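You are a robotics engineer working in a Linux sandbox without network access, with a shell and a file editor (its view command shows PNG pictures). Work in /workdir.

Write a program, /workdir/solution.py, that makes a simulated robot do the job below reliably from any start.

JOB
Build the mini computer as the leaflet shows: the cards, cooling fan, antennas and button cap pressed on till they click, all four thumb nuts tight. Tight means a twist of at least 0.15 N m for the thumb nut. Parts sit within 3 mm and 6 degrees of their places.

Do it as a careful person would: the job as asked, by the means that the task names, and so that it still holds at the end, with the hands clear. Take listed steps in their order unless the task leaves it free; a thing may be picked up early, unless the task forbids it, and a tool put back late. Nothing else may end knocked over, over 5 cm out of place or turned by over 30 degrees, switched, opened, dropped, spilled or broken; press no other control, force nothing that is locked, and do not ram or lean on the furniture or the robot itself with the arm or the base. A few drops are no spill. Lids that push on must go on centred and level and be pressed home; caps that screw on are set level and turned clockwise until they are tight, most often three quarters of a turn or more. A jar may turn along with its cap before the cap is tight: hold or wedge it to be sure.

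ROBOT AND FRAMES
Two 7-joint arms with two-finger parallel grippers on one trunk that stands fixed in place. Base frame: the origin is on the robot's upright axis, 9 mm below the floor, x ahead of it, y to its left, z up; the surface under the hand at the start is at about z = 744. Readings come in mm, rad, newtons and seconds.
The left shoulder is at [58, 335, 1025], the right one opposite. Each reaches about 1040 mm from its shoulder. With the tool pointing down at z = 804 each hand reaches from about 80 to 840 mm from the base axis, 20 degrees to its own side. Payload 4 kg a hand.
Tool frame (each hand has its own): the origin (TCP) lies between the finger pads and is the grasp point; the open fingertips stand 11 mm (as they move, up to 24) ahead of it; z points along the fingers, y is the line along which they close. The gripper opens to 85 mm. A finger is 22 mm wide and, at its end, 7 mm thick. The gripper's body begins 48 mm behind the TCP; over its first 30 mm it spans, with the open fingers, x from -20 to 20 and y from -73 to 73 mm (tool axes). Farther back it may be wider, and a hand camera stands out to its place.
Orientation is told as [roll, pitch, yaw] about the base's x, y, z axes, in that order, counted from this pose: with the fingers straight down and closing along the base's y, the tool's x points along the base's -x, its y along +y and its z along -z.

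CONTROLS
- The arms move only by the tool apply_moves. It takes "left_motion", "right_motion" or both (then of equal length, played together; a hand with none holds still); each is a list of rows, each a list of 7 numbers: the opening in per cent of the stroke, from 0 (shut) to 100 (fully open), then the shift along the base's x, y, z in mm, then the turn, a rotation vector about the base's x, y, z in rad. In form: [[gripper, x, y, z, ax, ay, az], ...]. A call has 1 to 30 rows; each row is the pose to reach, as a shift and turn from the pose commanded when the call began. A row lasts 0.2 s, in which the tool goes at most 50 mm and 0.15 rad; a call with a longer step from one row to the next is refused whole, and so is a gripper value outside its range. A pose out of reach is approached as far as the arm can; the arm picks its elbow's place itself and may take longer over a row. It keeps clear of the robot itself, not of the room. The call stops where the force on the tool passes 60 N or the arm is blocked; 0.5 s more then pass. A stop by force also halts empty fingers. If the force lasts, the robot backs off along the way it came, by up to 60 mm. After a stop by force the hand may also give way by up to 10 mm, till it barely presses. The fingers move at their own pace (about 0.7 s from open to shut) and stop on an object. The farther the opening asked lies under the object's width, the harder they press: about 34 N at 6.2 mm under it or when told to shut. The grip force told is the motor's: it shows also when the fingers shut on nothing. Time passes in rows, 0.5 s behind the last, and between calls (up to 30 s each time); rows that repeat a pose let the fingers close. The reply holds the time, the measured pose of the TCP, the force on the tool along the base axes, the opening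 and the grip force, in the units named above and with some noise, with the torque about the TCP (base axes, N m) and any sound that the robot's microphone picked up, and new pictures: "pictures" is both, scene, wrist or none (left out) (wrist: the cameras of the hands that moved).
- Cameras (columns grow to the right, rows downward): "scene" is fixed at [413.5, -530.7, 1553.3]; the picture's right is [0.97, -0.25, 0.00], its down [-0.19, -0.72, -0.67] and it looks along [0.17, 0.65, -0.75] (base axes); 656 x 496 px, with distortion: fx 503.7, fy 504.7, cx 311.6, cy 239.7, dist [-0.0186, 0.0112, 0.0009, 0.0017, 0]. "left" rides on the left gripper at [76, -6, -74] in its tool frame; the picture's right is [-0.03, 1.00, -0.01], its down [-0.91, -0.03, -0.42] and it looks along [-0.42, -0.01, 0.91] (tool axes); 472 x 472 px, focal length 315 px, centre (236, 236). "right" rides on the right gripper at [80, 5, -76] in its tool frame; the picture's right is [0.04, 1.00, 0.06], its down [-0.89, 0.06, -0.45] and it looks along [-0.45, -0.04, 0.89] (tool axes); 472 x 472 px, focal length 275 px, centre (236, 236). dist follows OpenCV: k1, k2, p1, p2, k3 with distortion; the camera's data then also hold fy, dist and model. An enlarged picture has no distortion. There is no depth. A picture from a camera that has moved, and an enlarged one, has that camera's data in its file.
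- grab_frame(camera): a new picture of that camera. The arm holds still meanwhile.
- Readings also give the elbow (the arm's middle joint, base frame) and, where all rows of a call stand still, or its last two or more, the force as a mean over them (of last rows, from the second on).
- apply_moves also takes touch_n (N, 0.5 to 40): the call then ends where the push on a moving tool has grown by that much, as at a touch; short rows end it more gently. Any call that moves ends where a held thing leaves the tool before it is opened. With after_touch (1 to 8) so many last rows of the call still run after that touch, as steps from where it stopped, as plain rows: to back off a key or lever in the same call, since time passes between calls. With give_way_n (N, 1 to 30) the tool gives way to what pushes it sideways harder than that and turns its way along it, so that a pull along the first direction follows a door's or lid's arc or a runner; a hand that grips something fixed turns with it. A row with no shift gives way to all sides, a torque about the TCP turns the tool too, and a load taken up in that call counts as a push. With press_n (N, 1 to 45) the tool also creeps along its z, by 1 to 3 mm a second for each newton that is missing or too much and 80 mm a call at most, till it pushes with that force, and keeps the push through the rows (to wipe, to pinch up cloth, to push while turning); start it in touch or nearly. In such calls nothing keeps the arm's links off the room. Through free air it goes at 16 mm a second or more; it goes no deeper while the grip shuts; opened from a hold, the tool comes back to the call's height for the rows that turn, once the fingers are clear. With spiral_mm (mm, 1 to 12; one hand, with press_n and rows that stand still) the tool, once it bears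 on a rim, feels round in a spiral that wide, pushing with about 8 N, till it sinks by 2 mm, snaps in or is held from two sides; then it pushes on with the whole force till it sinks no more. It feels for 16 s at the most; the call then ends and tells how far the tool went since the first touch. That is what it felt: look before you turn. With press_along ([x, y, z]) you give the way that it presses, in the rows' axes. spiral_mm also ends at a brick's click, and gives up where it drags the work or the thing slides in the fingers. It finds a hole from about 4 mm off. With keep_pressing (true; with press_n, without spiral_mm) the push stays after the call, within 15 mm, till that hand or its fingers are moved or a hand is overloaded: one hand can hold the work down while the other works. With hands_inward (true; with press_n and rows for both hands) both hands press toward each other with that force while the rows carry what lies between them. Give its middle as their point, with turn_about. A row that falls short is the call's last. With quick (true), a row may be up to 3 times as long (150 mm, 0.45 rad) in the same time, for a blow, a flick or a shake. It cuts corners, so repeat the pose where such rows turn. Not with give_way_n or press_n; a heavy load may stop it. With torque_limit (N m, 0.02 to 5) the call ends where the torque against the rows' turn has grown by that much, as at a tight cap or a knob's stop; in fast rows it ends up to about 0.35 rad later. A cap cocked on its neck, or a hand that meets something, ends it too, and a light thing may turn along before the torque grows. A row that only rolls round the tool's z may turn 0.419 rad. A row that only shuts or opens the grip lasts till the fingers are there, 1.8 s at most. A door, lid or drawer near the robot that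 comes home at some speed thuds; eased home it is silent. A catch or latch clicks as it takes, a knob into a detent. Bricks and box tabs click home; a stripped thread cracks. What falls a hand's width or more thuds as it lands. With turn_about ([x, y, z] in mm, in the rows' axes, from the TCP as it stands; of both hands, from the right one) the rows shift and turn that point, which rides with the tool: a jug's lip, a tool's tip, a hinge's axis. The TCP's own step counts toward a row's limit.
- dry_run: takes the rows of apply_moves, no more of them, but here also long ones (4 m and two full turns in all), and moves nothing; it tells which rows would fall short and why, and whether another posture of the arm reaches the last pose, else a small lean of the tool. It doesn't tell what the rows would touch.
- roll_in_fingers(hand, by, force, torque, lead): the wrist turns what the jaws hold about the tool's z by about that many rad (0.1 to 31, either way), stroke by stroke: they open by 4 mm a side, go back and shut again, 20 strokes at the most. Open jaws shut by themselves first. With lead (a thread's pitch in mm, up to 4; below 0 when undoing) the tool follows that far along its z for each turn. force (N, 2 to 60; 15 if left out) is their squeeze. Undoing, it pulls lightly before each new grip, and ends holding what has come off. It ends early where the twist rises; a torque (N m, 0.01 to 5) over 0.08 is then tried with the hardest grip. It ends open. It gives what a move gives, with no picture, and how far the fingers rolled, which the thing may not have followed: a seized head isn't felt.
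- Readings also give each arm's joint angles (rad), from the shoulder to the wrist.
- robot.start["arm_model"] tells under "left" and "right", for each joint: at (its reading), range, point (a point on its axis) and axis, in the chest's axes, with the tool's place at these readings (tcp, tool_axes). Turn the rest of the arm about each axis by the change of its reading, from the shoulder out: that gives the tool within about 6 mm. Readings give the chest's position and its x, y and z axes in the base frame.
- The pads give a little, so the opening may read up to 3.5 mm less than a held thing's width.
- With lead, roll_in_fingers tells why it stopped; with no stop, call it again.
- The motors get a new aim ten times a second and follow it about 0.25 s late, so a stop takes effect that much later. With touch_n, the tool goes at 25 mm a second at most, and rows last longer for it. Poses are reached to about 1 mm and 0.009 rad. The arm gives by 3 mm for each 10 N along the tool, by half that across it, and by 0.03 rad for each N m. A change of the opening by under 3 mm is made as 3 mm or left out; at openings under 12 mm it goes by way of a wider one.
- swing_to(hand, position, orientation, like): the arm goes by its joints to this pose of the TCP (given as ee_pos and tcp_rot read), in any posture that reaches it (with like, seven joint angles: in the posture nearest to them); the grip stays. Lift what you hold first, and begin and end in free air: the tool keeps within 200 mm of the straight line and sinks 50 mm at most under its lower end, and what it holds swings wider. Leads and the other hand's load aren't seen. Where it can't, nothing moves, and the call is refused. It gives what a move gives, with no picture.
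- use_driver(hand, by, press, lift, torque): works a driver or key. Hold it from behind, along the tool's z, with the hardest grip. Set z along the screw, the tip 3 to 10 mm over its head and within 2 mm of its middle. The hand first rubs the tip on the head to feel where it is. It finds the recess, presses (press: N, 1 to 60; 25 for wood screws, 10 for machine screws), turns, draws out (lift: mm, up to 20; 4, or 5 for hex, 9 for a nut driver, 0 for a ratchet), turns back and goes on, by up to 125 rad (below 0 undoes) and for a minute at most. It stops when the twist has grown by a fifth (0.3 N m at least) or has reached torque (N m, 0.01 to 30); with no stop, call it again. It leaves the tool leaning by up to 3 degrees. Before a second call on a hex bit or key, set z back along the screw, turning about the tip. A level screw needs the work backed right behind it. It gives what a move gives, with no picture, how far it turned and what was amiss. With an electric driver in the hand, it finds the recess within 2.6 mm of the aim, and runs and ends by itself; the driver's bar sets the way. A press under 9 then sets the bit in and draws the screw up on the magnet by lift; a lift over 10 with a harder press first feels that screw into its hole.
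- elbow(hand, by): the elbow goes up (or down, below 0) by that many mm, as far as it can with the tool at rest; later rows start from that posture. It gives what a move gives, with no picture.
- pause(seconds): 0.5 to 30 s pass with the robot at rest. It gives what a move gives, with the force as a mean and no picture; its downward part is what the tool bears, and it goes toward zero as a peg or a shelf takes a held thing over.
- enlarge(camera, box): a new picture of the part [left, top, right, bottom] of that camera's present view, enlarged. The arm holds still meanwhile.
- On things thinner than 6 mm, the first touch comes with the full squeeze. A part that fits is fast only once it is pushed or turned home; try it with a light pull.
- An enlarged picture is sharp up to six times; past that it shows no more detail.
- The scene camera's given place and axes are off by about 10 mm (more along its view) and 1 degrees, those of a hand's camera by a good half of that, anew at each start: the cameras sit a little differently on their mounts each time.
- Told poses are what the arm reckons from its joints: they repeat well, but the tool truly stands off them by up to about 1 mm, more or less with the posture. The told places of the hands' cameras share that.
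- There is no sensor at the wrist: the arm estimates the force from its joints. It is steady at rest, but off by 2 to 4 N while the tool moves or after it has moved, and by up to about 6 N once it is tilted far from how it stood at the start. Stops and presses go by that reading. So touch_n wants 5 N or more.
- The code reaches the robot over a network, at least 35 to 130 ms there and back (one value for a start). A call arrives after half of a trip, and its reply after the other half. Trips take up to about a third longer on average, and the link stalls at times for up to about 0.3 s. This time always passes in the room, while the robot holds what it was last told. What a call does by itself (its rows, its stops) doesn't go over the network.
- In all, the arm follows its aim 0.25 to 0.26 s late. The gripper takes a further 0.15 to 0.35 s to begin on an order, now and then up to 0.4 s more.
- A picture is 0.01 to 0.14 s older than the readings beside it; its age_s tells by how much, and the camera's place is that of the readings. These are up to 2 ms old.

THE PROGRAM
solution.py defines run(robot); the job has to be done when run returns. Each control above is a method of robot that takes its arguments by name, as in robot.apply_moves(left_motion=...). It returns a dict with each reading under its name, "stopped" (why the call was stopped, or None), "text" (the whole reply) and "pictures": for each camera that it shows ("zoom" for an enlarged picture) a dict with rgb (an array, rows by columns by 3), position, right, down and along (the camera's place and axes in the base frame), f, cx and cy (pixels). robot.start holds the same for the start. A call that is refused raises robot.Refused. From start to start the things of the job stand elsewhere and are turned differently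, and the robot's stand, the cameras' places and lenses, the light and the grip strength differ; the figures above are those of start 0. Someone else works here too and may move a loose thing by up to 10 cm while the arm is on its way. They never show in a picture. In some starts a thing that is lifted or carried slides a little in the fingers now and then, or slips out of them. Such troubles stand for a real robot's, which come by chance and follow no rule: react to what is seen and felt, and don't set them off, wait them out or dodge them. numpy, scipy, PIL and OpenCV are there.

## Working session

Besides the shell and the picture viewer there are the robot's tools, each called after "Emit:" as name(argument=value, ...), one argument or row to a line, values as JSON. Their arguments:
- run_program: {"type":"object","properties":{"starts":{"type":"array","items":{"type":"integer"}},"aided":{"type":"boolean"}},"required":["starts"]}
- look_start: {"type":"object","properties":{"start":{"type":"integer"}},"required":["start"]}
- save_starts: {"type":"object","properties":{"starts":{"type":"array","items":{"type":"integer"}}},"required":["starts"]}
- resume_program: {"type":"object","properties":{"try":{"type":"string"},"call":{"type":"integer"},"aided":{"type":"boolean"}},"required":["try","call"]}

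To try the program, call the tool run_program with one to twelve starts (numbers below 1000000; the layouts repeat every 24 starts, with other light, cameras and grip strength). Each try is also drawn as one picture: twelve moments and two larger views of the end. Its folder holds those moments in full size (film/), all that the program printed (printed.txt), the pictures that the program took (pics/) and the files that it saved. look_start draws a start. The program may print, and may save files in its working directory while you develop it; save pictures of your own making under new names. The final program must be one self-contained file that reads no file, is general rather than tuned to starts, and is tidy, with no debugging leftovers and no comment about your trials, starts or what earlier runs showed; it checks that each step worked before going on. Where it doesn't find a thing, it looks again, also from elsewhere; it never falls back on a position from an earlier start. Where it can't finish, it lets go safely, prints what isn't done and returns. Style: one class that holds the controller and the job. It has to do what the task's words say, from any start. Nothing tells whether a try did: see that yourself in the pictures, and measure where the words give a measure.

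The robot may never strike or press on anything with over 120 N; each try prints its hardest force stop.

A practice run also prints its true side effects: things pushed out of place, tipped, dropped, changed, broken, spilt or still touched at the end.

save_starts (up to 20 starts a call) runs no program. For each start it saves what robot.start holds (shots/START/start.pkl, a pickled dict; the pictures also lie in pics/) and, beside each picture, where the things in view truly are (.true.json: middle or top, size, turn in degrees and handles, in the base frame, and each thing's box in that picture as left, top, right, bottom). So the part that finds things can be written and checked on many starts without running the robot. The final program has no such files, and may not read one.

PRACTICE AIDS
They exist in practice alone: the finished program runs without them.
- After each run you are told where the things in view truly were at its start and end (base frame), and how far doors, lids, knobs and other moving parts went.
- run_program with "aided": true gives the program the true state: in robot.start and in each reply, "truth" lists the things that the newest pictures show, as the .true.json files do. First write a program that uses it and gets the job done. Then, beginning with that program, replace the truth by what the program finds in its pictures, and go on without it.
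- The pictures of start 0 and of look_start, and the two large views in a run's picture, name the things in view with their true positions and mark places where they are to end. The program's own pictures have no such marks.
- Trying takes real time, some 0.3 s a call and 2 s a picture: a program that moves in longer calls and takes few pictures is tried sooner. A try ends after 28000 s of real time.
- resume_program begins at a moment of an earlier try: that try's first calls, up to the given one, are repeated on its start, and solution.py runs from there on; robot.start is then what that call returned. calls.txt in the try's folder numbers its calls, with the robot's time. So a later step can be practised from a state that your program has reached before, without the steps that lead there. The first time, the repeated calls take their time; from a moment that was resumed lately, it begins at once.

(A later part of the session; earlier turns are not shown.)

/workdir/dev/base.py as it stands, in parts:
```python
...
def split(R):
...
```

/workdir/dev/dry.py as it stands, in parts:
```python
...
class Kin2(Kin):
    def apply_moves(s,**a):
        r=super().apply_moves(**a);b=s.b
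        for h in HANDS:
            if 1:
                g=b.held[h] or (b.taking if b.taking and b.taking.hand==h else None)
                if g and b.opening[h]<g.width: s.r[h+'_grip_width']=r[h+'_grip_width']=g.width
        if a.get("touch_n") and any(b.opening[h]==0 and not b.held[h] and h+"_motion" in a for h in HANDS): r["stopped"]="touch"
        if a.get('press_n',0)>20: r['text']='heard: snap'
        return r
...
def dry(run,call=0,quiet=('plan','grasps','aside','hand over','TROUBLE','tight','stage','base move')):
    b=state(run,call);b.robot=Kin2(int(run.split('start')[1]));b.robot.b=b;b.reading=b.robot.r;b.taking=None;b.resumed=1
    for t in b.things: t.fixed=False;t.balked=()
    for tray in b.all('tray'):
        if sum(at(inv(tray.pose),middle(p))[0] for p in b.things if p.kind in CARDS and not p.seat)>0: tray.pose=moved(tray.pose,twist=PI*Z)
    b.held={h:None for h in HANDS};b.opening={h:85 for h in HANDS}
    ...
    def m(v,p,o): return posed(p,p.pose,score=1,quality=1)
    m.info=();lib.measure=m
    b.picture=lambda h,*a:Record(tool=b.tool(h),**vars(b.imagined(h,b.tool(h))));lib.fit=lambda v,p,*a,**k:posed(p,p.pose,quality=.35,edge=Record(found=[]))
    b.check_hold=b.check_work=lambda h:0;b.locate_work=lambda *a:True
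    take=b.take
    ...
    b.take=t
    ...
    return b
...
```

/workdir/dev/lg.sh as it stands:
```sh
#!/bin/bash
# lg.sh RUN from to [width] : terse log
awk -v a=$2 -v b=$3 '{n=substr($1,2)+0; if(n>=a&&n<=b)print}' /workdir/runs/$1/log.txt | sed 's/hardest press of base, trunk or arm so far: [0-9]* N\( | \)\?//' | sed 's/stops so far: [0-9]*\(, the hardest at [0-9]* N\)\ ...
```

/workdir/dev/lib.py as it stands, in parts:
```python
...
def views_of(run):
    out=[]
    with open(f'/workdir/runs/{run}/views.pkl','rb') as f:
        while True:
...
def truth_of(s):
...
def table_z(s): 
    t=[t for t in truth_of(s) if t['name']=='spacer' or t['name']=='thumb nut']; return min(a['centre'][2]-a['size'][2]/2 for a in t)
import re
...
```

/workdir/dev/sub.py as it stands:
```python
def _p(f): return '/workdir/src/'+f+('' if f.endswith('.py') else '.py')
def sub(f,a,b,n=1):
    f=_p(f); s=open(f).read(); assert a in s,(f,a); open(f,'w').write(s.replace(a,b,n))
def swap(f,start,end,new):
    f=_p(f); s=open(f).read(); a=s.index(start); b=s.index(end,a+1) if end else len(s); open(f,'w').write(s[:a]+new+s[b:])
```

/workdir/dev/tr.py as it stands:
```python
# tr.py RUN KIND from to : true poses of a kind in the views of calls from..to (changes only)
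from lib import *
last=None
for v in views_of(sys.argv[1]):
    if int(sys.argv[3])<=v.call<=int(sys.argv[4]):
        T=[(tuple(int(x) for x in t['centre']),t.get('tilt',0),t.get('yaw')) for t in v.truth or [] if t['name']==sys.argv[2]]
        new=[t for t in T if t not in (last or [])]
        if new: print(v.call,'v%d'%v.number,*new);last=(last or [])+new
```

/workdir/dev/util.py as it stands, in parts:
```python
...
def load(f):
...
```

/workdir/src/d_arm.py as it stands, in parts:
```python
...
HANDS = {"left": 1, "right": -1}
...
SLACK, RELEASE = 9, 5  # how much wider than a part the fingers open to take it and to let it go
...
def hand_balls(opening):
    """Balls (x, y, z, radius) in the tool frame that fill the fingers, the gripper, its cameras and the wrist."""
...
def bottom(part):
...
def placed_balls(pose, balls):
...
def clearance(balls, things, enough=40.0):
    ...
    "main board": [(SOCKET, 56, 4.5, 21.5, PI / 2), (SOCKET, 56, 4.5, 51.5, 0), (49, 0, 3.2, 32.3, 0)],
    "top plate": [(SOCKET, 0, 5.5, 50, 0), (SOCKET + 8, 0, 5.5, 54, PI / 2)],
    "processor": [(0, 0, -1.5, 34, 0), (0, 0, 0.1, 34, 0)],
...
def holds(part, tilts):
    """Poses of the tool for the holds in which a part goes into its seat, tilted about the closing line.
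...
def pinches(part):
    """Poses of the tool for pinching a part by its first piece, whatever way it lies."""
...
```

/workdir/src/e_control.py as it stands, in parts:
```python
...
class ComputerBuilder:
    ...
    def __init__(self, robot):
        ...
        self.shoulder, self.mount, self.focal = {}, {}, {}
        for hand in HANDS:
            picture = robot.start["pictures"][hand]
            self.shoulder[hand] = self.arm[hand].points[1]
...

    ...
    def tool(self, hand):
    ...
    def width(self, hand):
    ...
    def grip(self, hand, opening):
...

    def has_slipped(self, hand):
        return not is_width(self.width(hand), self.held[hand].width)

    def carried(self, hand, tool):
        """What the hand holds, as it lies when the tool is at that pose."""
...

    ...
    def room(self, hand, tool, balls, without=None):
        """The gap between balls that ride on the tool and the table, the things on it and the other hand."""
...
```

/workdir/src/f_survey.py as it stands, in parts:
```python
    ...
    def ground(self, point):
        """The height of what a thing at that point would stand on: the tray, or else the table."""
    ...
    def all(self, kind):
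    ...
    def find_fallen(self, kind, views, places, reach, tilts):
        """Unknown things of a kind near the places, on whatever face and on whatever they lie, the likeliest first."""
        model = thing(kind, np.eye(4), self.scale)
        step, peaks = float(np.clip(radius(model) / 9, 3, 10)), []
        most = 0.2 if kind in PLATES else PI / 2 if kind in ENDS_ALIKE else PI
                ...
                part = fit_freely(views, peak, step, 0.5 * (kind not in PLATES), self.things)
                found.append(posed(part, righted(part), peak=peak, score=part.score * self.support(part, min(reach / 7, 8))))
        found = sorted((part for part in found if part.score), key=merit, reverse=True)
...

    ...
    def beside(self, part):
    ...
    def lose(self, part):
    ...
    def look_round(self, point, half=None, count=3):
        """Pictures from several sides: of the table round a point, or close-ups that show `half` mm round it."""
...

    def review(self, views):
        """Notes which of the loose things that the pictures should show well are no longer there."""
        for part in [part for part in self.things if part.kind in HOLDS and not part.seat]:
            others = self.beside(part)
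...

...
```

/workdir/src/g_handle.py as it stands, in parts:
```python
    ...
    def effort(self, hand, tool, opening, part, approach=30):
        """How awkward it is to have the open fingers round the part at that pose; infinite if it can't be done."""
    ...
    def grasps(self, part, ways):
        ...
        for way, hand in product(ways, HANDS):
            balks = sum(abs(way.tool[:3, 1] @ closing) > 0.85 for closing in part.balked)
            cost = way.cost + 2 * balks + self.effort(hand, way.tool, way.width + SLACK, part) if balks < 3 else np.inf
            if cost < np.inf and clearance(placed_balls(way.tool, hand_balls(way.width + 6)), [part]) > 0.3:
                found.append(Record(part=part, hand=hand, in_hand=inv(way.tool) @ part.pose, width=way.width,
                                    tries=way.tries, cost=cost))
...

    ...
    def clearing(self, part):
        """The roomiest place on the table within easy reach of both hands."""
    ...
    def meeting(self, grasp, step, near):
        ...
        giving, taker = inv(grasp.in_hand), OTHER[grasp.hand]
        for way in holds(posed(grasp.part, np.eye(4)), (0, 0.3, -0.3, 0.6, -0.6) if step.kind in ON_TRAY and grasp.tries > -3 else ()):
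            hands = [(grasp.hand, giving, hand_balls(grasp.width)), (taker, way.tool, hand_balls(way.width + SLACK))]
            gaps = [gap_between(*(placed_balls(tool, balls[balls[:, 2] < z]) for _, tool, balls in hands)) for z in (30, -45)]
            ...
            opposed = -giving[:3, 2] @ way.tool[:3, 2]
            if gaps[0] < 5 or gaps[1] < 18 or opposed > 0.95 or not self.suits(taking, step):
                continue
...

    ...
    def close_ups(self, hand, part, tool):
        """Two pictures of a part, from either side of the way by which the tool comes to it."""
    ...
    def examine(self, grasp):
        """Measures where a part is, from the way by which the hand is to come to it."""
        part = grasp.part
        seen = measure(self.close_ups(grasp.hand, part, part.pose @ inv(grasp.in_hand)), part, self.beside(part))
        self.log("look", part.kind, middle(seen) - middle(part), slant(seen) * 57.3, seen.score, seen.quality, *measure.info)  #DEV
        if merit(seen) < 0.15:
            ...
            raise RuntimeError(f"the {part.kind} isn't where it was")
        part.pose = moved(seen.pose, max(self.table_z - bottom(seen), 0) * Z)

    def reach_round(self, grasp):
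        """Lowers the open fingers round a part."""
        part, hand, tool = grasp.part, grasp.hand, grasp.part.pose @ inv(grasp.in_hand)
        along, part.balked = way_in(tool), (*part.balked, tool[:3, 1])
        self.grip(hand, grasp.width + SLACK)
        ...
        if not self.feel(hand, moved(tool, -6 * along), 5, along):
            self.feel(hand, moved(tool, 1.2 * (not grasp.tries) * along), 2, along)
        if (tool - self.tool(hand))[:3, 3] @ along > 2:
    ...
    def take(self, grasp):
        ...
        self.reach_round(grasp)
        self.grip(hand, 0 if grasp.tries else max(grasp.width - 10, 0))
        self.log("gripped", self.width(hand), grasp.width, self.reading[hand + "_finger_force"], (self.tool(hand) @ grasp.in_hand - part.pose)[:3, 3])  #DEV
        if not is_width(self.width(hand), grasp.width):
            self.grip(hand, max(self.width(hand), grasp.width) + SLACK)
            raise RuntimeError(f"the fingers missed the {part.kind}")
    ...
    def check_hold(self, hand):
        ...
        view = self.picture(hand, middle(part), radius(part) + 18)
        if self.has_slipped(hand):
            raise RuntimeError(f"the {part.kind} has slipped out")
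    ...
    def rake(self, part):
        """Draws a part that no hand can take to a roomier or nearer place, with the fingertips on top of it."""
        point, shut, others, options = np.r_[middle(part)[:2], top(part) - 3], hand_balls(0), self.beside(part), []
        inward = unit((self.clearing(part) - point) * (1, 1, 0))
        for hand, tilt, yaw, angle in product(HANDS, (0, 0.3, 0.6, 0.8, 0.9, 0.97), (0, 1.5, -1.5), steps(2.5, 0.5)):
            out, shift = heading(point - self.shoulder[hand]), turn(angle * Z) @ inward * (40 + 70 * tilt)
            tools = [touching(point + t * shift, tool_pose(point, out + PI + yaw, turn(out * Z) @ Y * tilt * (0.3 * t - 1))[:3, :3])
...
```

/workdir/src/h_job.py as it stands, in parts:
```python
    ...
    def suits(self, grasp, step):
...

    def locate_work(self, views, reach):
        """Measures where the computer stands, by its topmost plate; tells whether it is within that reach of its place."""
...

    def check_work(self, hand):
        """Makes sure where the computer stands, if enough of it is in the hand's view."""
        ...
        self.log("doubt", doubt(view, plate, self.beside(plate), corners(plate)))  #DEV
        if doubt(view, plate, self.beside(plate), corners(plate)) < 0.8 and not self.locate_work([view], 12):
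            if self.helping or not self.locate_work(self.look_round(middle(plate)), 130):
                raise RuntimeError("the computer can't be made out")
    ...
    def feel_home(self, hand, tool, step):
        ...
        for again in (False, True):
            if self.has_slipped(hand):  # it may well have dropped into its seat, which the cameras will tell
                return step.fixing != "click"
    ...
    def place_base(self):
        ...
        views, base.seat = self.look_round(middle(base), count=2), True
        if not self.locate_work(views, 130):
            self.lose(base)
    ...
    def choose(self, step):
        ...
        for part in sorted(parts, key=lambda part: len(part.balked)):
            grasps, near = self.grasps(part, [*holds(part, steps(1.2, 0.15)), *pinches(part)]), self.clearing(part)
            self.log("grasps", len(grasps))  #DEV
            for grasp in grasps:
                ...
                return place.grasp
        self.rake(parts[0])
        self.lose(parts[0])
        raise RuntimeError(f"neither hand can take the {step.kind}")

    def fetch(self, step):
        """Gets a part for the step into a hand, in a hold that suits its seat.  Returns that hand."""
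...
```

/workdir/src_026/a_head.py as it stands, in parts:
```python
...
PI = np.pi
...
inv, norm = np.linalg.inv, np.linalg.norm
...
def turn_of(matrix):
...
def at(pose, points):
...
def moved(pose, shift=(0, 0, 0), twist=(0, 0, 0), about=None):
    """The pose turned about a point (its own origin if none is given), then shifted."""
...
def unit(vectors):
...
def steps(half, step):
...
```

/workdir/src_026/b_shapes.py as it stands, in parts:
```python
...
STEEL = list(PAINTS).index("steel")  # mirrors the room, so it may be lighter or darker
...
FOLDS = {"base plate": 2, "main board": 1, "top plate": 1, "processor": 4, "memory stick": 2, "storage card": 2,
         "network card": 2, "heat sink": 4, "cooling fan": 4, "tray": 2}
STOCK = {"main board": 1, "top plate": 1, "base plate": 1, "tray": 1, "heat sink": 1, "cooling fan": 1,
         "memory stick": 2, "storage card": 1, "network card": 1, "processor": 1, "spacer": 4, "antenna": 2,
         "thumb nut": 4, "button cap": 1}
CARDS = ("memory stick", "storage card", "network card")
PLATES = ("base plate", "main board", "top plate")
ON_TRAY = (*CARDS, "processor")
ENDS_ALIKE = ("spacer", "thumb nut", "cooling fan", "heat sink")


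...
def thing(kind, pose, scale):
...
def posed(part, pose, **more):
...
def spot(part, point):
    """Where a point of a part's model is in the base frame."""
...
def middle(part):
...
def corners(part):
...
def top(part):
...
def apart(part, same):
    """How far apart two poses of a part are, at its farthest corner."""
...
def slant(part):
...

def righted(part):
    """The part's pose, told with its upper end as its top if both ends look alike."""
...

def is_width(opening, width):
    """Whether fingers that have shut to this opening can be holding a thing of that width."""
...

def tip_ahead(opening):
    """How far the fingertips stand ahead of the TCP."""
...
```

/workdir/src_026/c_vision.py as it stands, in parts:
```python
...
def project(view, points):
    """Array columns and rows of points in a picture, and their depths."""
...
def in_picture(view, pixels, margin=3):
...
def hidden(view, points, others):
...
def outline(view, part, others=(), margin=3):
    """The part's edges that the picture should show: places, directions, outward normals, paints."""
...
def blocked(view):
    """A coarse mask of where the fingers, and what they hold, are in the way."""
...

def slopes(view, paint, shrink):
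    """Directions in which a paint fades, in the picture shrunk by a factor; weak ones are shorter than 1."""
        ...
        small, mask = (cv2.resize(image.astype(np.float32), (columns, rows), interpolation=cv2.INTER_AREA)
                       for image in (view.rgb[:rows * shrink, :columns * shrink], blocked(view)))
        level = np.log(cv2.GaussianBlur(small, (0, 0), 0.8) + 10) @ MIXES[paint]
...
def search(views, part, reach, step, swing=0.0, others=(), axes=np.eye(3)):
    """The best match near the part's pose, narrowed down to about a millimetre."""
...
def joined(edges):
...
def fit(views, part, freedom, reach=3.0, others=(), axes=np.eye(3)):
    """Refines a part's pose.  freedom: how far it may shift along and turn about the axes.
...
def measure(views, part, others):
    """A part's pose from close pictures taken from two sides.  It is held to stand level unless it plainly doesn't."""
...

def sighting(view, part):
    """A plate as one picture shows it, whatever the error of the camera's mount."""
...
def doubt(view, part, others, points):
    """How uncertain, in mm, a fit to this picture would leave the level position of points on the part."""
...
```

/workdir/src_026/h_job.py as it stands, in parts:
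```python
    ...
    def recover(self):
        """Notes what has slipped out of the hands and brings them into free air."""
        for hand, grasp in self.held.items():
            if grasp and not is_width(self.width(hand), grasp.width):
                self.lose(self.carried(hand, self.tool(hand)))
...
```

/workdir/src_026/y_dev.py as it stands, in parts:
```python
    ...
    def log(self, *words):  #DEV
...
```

View /workdir/view/a.png

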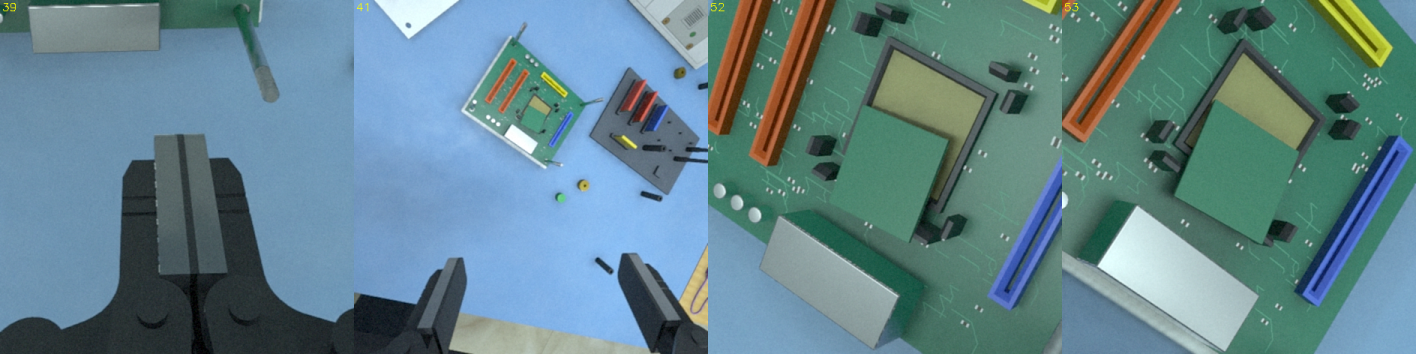

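```bash
cd /workdir; grep -B2 "missed the network" runs/027_start8/log.txt | grep gripped | cut -c1-70; n=$(grep -B2 "missed the network" runs/027_start8/log.txt | grep gripped | head -1 | sed 's/\[\([0-9]*\) .*/\1/'); tr(){ awk -v a=$2 -v b=$3 '$1>=a&&$1<=b' runs/$1/trace.txt | sed 's/ T \[[^]]*\]//; s/ q \[.*//; s/apply_moves//; s/{.*}//' | cut -c1-170; }; tr 027_start8 $((n-2)) $((n+1));  n=$(grep "gripped 4[01]" runs/027_start8/log.txt | sed -n 3p | sed 's/\[\([0-9]*\) .*/\1/'); tr 027_start8 $((n-2)) $((n+1)); n=$(grep "DROP antenna" runs/027_start8/log.txt | sed 's/\[\([0-9]*\) .*/\1/'); dev/lg.sh 027_start8 $n $((n+125)) 150 | grep -v "press [234]\|===== again\|work \|hold " | head -40; cd dev; python3 tr.py 027_start8 antenna $n $((n+125)) | head
```

```text
[697 v236] gripped 31.7 40.74 0.7 [0.93 2.31 4.69]
[726 v242] gripped 30.5 40.74 0.2 [1.74 1.06 4.81]
[786 v256] gripped 30.7 40.74 2.4 [ 1.09 -0.22  1.44]
[911 v286] gripped 30.5 40.74 9.9 [2.98 0.53 5.94]
[1004 v308] gripped 29.3 40.74 5.1 [ 3.09 -0.86  6.4 ]
[1064 v322] gripped 31.2 40.74 14.7 [ 2.47 -0.88  5.23]
[1140 v340] gripped 30.0 40.74 7.0 [3.01 0.52 5.51]
[1200 v354] gripped 30.5 40.74 0.4 [0.15 2.34 4.99]
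[1309 v380] gripped 30.5 40.74 0.1 [1.07 2.67 4.87]
695  right  t 1872.1 [400.2, 0.2, 759.5] [-0.014, 0.003, -2.369] F [-2.4, -1.8, 0.8] w 50.4 0.1
696  right  t 1873.6 [400.7, 0.6, 754.5] [-0.021, 0.007, -2.362] F [-2.8, -1.7, 2.6] w 50.4 0.0
697  right  t 1875.2 [401.5, 2.4, 759.1] [-0.026, 0.01, -2.359] F [-2.6, -1.6, 10.9] w 31.7 0.7
698  right  t 1877.0 [401.2, 2.7, 759.4] [-0.028, 0.011, -2.36] F [-2.4, -2.6, 1.1] w 50.4 0.0
663  right  t 1824.2 [398.9, 2.6, 761.1] [-0.014, 0.003, -2.365] F [-1.8, -1.2, 1.4] w 49.9 0.1
664  right  t 1825.7 [397.5, 3.0, 753.1] [-0.009, 0.01, -2.36] F [-3.4, -1.6, 3.2] w 49.9 0.6
665  right  t 1827.3 [398.4, 2.4, 754.5] [-0.005, 0.012, -2.359] F [-1.4, -3.3, 6.4] w 40.8 61.0
666  right  t 1829.2 [397.9, 2.6, 777.7] [-0.009, 0.01, -2.36] F [-1.9, -2.1, 1.4] w 40.8 60.7
[1831 v528] DROP antenna [ 726.7 -315.7  818.9]
[1834 v529] TROUBLE the antenna has slipped out
[1842 v532] antenna [([658, -315, 735], 88, 0.56, 0.92), ([657, -149, 734], 89, 0.56, 0.91), ([702, -265, 744], 93, 0.49, 0.86), ([760, -332, 774], 17
[1850 v535] antenna [([673, -328, 762], 41, 0.15, 0.34), ([659, -288, 747], 68, 0.15, 0.32), ([659, -280, 749], 111, 0.14, 0.31), ([668, -329, 761], 3
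[1857 v538] antenna [([673, -138, 765], 41, 0.16, 0.36), ([677, -144, 773], 41, 0.14, 0.33)]
[1864 v541] antenna [([702, -265, 745], 92, 0.53, 0.93), ([702, -265, 745], 92, 0.52, 0.92), ([702, -265, 745], 92, 0.52, 0.91), ([705, -260, 753], 12
[1864 v541] plan right 2 0.22 [ 761.86 -336.03  738.99] -3.14 [-0.   -0.15  0.  ] 8.33
[1868 v543] look antenna [-2.44  3.59 -0.48] 0.0 0.72 1.0 0.11 1.0 1.0
[1873 v543] gripped 8.9 8.33 73.9 [-0.58 -0.07  0.09]
[1882 v546] touch [ 0.39 -0.43  2.68] [-2.3, -0.7, 2.2]
[1884 v546] apply_moves heard: snap | 
[1887 v546] ===== antenna
[1887 v546] grasps 27
[1887 v546] plan right 0 7.48 [ 697.36 -302.32  746.6 ] 1.44 [-0.78  0.1   0.  ] 11.2
[1892 v548] look antenna [ 0.43  0.01 -0.27] 92.98 0.55 0.92 92.98 0.92 0.24
[1896 v548] TROUBLE the fingers met something beside the antenna
[1897 v548] grasps 27
[1897 v548] plan right 0 9.48 [ 697.7  -302.28  746.76] 1.44 [-0.78  0.1   0.  ] 11.2
[1901 v550] look antenna [ 0.01  1.03 -0.62] 92.92 0.49 0.81 92.92 0.81 0.2
[1904 v550] TROUBLE the fingers met something beside the antenna
[1905 v550] grasps 23
[1905 v550] plan right 0 11.45 [ 697.76 -301.26  746.09] 1.44 [-0.78  0.1   0.  ] 11.2
[1909 v552] look antenna [-0.49 -1.81  0.66] 92.43 0.5 0.9 92.43 0.9 0.25
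[1912 v552] TROUBLE the fingers met something beside the antenna
[1913 v552] grasps 0
[1913 v552] rake left [ 701.99 -266.24  749.12] [-74.48  22.45   0.55] 2.39 [-0.41 -0.44  0.  ]
[1917 v552] fingertips [ 1.45  0.06 -0.61] [1.8, 0, 0.2]
[1920 v552] TROUBLE neither hand can take the antenna
[1929 v555] antenna [([650, -259, 744], 92, 0.5, 0.91), ([685, -354, 736], 89, 0.47, 0.79), ([677, -112, 736], 89, 0.39, 0.69), ([725, -330, 737], 92,
[1935 v558] antenna [([652, -260, 740], 84, 0.42, 0.64), ([651, -259, 745], 93, 0.29, 0.91), ([651, -261, 742], 89, 0.41, 0.56), ([658, -238, 742], 89
[1942 v561] antenna [([699, -358, 735], 91, 0.3, 0.38), ([704, -359, 735], 88, 0.25, 0.33), ([648, -344, 737], 97, 0.19, 0.25), ([659, -335, 756], 133
[1948 v564] antenna [([663, -88, 791], 90, 0.4, 0.56), ([650, -132, 755], 55, 0.14, 0.34)]
[1954 v567] antenna [([727, -339, 757], 47, 0.16, 0.33)]
```

```bash
cd /workdir/dev && python3 - <<'EOF'
from lib import *
from collections import Counter
c=Counter()
for s in [*range(26),48,49,1000,1001]:
    for t in truth_of(s):
        if t['name'] in STOCK: c[t['name'],round(t.get('tilt',0)/45)*45]+=1
print([(k,n) for k,n in c.items() if k[1]], sum(c.values()))
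for f in sorted(glob.glob('/workdir/runs/02[3-7]*/views.pkl')):
    run=f.split('/')[3];log=open(f.replace('views.pkl','log.txt')).read()
    if 'thumb nut [(' not in log: continue
    last=None
    with open(f,'rb') as h:
        seen=set()
        while 1:
            try: d=pickle.load(h)
            except EOFError: break
            for t in d['truth'] or []:
                if t['name']=='thumb nut' and t.get('tilt',0)>150: last=(d['call'],t['centre'],t['tilt'])
                if t['name']=='top plate': tp=t['centre']
    print(run,last,tp,'full' if log.count('rolled')>8 else '')
EOF
```

```text
[] 480
025_start0 None [434.0, 179.0, 819.0] 
025_start12 None [622.0, -18.0, 816.0] 
025_start15 None [543.0, -149.0, 816.0] 
025_start2 None [546.0, -19.0, 807.0] 
025_start3 None [653.0, 82.0, 800.0] 
025_start6 None [482.0, 177.0, 737.0] 
026_start10 None [607.0, -70.0, 811.0] 
026_start17 None [591.0, 9.0, 803.0] 
026_start18 None [496.0, 68.0, 799.0] 
026_start21 None [617.0, -74.0, 812.0] 
027_start10 None [615.0, -70.0, 811.0] 
027_start18 (895, [442.0, 141.0, 804.0], 180) [494.0, 67.0, 799.0] 
027_start22 (759, [359.0, 120.0, 757.0], 180) [593.0, 22.0, 797.0] 
027_start4 None [570.0, 155.0, 805.0] 
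027_start5 None [635.0, -45.0, 802.0] full
```

```bash
cd /workdir && cat dev/resume.sh dev/build.sh; grep "tighten\|DROP\|left the tool" runs/027_start18/log.txt | cut -c1-60; grep -A1 "=== tighten" runs/027_start18/log.txt | grep brace | cut -c1-100; cd dev; python3 tr.py 027_start18 'thumb nut' 500 800 | grep -n "1[78][0-9], -\?[0-9.]*)" | cut -c1-200 | head -5
```

```text
#!/bin/bash
# resume.sh RUN CALL main.py
cd /workdir
python3 - $1 $2 > /tmp/state.py <<'P'
import sys,base64,zlib
print("\nSTATE=%r"%base64.b64encode(zlib.compress(open(f'runs/{sys.argv[1]}/state_{int(sys.argv[2]):04d}.pkl','rb').read())).decode())
P
cat /tmp/state.py ${3:-dev/m_resume.py} > /tmp/main.py; dev/build.sh /tmp/main.py
#!/bin/bash
# build.sh main.py [final]
cd /workdir
if [ "$2" = final ]; then cat src/[a-x]_*.py $1 | grep -v '#DEV' > solution.py; else cat src/[a-y]_*.py $1 > solution.py; fi
python3 -c "import ast;ast.parse(open('/workdir/solution.py').read())"; wc -l solution.py
[181 v56] DROP network card [ 674.7 -160.3  798. ]
[251 v74] DROP storage card [ 692.7 -162.1  886.3]
[296 v87] apply_moves heard: thud | stopped in row 13 (right
[296 v87] TROUBLE stopped in row 13 (right hand): the held t
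[541 v161] DROP thumb nut [649.3 436.3 779.2]
[579 v174] ===== tighten
[619 v183] ===== tighten
[658 v192] ===== tighten
[689 v198] apply_moves stopped in row 5 (right hand): the he
[689 v198] TROUBLE stopped in row 5 (right hand): the held t
[724 v210] ===== tighten
[756 v216] DROP button cap [466.3 106.5 854.1]
[844 v239] DROP antenna [ 627.1 -224.2  838.1]
[579 v174] brace right 31.05 [571.45  73.9  793.09] ((2.768953492695846), ([-0.59,  0.18,  0.  ]))
[619 v183] brace left 33.97 [418.85  61.58 793.09] ((-1.5114605964322916), ([ 0.08, -0.61,  0.  ]))
[658 v192] brace right 36.4 [433.12 113.04 793.09] ((-0.2958057775055116), ([-0.75,  0.29,  0.  ]))
[724 v210] brace left 32.36 [557.39  22.89 793.09] ((-2.6217411425430956), ([ 0.56,  0.27, -0.  ]))
9:693 v199 ((748, -39, 733), 180, -81.0)
10:714 v207 ((747, -38, 758), 180, -82.0)
11:717 v208 ((442, 142, 833), 179, -75.0)
12:739 v211 ((443, 142, 804), 180, -134.0) ((579, 103, 804), 0, 161.0)
```

```bash
cd /workdir/dev && cp -r ../src ../src_027 && (timeout 560 python3 -u t_hunt.py '^(?!.*(stick|card) ([6-9][0-9]|[0-9]{3})$)(?!processor ([6-9][0-9]|[0-9]{3})$)(?!antenna (5[6-9][0-9]|6..)$)' 027_start8 027_start22 027_start10 027_start4 > /tmp/h0.txt 2>&1; wc -l /tmp/h0.txt); cat > e.py <<'EOF'
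from sub import *
# faces
sub('b_shapes','''ENDS_ALIKE = ("spacer", "thumb nut", "cooling fan", "heat sink")
''','''ENDS_ALIKE = ("spacer", "thumb nut")
MARKED_FACES = {"cooling fan": (12, 14), "button cap": (0, 4.5)}  # the height and half width of the blades and the hole
''')
swap('b_shapes','def righted(','def is_width','''def overturned(part):
    return moved(part.pose, twist=PI * part.pose[:3, 0], about=middle(part))


def righted(part):
    """The part's pose, told with its upper end as its top if both ends are alike."""
    return overturned(part) if part.kind in ENDS_ALIKE and slant(part) > PI / 2 else part.pose


''')
sub('c_vision','''def sighting(view, part):''','''def is_overturned(views, part, others):
    """Whether the face that should show a part's blades or hole is plain, or the plain one shows them."""
    if part.kind not in MARKED_FACES:
        return False
    (height, half), votes = MARKED_FACES[part.kind], 0
    for view, (pose, sign) in product(views, ((part.pose, -1), (overturned(part), 1))):
        face = spot(posed(part, pose), list(product(steps(half, 1), steps(half, 1), [height])))
        pixels, depths = project(view, face)
        if unit(face.mean(0) - middle(part)) @ unit(view.pose[:3, 3] - middle(part)) > 0.4 \\
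                and in_picture(view, pixels).all() and not hidden(view, face, [*view.blockers, *others]).any():
            shrink = 1 + int(0.6 * view.f / depths.mean())
            columns, rows = (pixels // shrink + 1).astype(int).T
            edginess = (slopes(view, STEEL, shrink)[rows, columns] ** 2).sum(1).mean()
            is_overturned.info = [*getattr(is_overturned, "info", [])[-2:], round(float(sign * edginess), 2)]  #DEV
            votes += sign * (edginess - 0.14)
    return votes > 0


def sighting(view, part):''')
# known edges
sub('c_vision','''def slopes(view, paint, shrink):''','''def without(view, known):
    """A copy of a picture that has a mask for each paint over the edges of the known things, for searches to pass by."""
    edge = joined([outline(view, part, [other for other in known if other is not part]) for part in known])
    dashes = (project(view, edge.points[:, None] + edge.along[:, None] * [[-5], [5]])[0] // 4).astype(np.int32)
    return posed(view, view.pose, cache={
        paint: cv2.polylines(blocked(view).astype(np.uint8), dashes[edge.paint == paint], False, 1, 3)
        for paint in set(edge.paint)})


def slopes(view, paint, shrink):''')
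sub('c_vision',':columns * shrink], blocked(view)))',':columns * shrink], view.cache.get(paint, blocked(view))))')
sub('f_survey','''        model = thing(kind, np.eye(4), self.scale)
''','''        model, views = thing(kind, np.eye(4), self.scale), [without(view, self.things) for view in views]
''')
sub('f_survey','''                found.append(posed(part, righted(part), peak=peak,''','''                part.pose = overturned(part) if is_overturned(views, part, self.things) else righted(part)
                found.append(posed(part, part.pose, peak=peak,''')
swap('g_handle','        part = grasp.part\n        seen = measure(self.close_ups','        self.log("look"','''        part, others = grasp.part, self.beside(grasp.part)
        views = self.close_ups(grasp.hand, part, part.pose @ inv(grasp.in_hand))
        seen = measure(views, part, others)
''')
sub('g_handle','''        part.pose = moved(seen.pose, max(self.table_z - bottom(seen), 0) * Z)
''','''        part.pose = moved(seen.pose, max(self.table_z - bottom(seen), 0) * Z)
        if is_overturned(views, part, others):
            self.log("overturned", is_overturned.info)  #DEV
            part.pose = overturned(part)
            raise RuntimeError(f"the {part.kind} lies the other way up")
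''')
sub('g_handle','''        for way in holds(posed(grasp.part, np.eye(4)), (0, 0.3, -0.3, 0.6, -0.6) if step.kind in ON_TRAY and grasp.tries > -3 else ()):
''','''        if grasp.tries < -2 or not (step.kind in CARDS or step.kind in FOLDS and giving[2, 2] > -0.5):
            return None
        for way in holds(posed(grasp.part, np.eye(4)), (0, 0.3, -0.3, 0.6, -0.6)):
''')
sub('g_handle','or opposed > 0.95 or not self.suits(taking, step):','or opposed > 0.95 or step.kind in ON_TRAY and not self.suits(taking, step):')
# tray and work
swap('h_job','    def locate_work(','    def check_work(','')
sub('f_survey','''    def review(self, views):
        """Notes which of the loose things that the pictures should show well are no longer there."""
''','''    def locate(self, views, carrier, reach):
        """Measures where the tray or a plate of the computer is, with all on it; tells whether it is within that reach."""
        def rides(part):
            return part.seat if carrier.seat else not part.seat and self.ground(middle(part)) > self.table_z

        for far, step, swing in ((0, 1.5, 0), (12, 3, 0.1), (130, 8, 0.7)):
            if far <= reach:
                found = search(views, carrier, far, step, swing, self.beside(carrier))
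                others = [posed(other, found.pose @ inv(carrier.pose) @ other.pose) if rides(other) else other
                          for other in self.beside(carrier)]
                seen = fit(views, found, (3, 3, 0, 0, 0, .03), 2.5, others)
                self.log("work", carrier.kind, (seen.pose - carrier.pose)[:2, 3], turn_of(seen.pose @ inv(carrier.pose))[2] * 57.3, seen.score, seen.quality, len(seen.edge.found))  #DEV
                if seen.quality > 0.5 and (apart(seen, carrier) < 2.5 or seen.quality > 0.65 and found.score > 0.2):
                    change = seen.pose @ inv(carrier.pose)
                    for part in list(filter(rides, self.things)):
                        part.pose = change @ part.pose
                    return True
        return False

    def review(self, views):
        """Notes what has shifted and which loose things are gone, as far as the pictures show them well."""
        for carrier in self.all("tray") + [part for part in self.things if part.seat and part.kind in PLATES][-1:]:
            if min(doubt(view, carrier, self.beside(carrier), corners(carrier)) for view in views) < 0.8:
                self.locate(views, carrier, 130)
''')
sub('h_job','not self.locate_work([view], 12)','not self.locate([view], plate, 12)')
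sub('h_job','self.locate_work(self.look_round(middle(plate)), 130)','self.locate(self.look_round(middle(plate)), plate, 130)')
sub('h_job','self.locate_work(views, 130)','self.locate(views, base, 130)')
# grasps
sub('g_handle','''            balks = sum(abs(way.tool[:3, 1] @ closing) > 0.85 for closing in part.balked)
            cost = way.cost + 2 * balks + self.effort(hand, way.tool, way.width + SLACK, part) if balks < 3 else np.inf
            if cost < np.inf and clearance(placed_balls(way.tool, hand_balls(way.width + 6)), [part]) > 0.3:
''','''            balks = sum(abs(way.tool[:3, 1] @ tool[:3, 1]) > 0.85 and norm(at(way.tool - tool, 15 * Z)) < 12 for tool in part.balked)
            cost = way.cost + 4 * balks + self.effort(hand, way.tool, way.width + SLACK, part) if balks < 3 else np.inf
            if cost < np.inf and clearance(placed_balls(way.tool, hand_balls(way.width + 6)), [part]) > 0.3 \\
                    and self.room(hand, way.tool, hand_balls(way.width), part) > -1:
''')
sub('g_handle','(*part.balked, tool[:3, 1])','(*part.balked, tool)')
sub('g_handle','1.2 * (not grasp.tries) * along','2 * (not grasp.tries) * along')
swap('g_handle','        self.grip(hand, 0 if grasp.tries','        self.log("gripped"','''        is_flat = top(part) - bottom(part) < 7 and grasp.tries == 0  # a hard squeeze would make the fingertips climb over it
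        self.grip(hand, (grasp.width - 3) * is_flat)
''')
sub('g_handle','''        if not is_width(self.width(hand), grasp.width):
            self.grip(hand, max(''','''        if not self.is_holding(grasp):
            self.grip(hand, max(''')
swap('e_control','    def has_slipped(','    def carried(','''    def is_holding(self, grasp):
        """Whether the fingers press on something of the grasp's width."""
        return (max(grasp.width - 4, grasp.width / 2.5) < self.width(grasp.hand) < grasp.width + 3.5
                and self.reading[grasp.hand + "_finger_force"] > 5)

''')
swap('b_shapes','def is_width(','def tip_ahead','')
sub('g_handle','if self.has_slipped(hand):','if not self.is_holding(grasp):')
sub('h_job','if self.has_slipped(hand):  #','if not self.is_holding(self.held[hand]):  #')
sub('h_job','''        for hand in HANDS:
            if self.held[hand] and self.has_slipped(hand):''','''        for hand, grasp in self.held.items():
            if grasp and not self.is_holding(grasp):''')
# rake
sub('h_job','''        self.rake(parts[0])
        self.lose(parts[0])
''','''        try:
            self.rake(parts[0])
        finally:
            self.lose(parts[0])
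''')
sub('g_handle','''(40 + 70 * tilt)''','''(20 if is_raised else 50 + 60 * tilt)''')
sub('g_handle','''        inward = unit((self.clearing(part) - point) * (1, 1, 0))
''','''        inward = unit((self.clearing(part) - point) * (1, 1, 0))
        is_raised = bottom(part) > self.table_z + 4  # what it lies on may come along, so it is only drawn a short way
''')
sub('h_job','''            grasps, near = self.grasps(part, [*holds(part, steps(1.2, 0.15)), *pinches(part)]), self.clearing(part)
''','''            ways = [*holds(part, steps(1.2, 0.15)), *pinches(part)] if len(part.balked) < 5 else []
            grasps, near = self.grasps(part, ways), self.clearing(part)
''')
EOF
python3 e.py; sed -i 's/b.locate_work=/b.locate=/; s/lib.measure=m$/lib.measure=m;lib.is_overturned=lambda *a:False/; s/if g and b.opening\[h\]<g.width: s.r/s.r[h+"_finger_force"]=r[h+"_finger_force"]=30*bool(g and b.opening[h]<g.width)\n                if g and b.opening[h]<g.width: s.r/' dry.py; grep -n "is_width\|has_slipped\|locate_work" ../src/*.py m_dev.py | cut -c1-100
```

```text
54 /tmp/h0.txt
```

```bash
cd /workdir && wc src/* && ls dev && ls runs | tail -30
```

```text
    75    300   2102 src/a_head.py
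   223   1655  10911 src/b_shapes.py
   324   2326  18662 src/c_vision.py
   236   1822  12443 src/d_arm.py
   277   1718  15458 src/e_control.py
   250   1954  16282 src/f_survey.py
   259   1917  16502 src/g_handle.py
   342   2065  18821 src/h_job.py
    27    323   2698 src/y_dev.py
     4      3     53 src/z_run.py
  2017  14083 113932 total
ba0.py
base.py
build.sh
crop.py
dims.py
drops.py
dry.py
e.py
known.py
lg.sh
lib.py
m_dev.py
m_drag.py
m_drops.py
m_exp.py
m_resume.py
m_slips.py
m_survey.py
m_torque.py
mont.py
ortho0.py
resume.sh
show.py
sim.py
slips.sh
slipstat.py
state.py
sub.py
t.py
t1.py
t2.py
t3.py
t_cal.py
t_cal2.py
t_cpu.py
t_dim.py
t_dry2.py
t_elbow.py
t_fallen.py
t_find.py
t_hunt.py
t_ik.py
t_ik2.py
t_pinch.py
t_shown.py
t_slide.py
t_stock.py
t_table.py
tr.py
util.py
025_start15
025_start2
025_start3
025_start4
025_start6
025_start8
026_start1
026_start10
026_start16
026_start17
026_start18
026_start19
026_start20
026_start21
026_start22
026_start23
026_start7
026_start9
027_start10
027_start13
027_start14
027_start15
027_start16
027_start18
027_start20
027_start22
027_start3
027_start4
027_start5
027_start8
```

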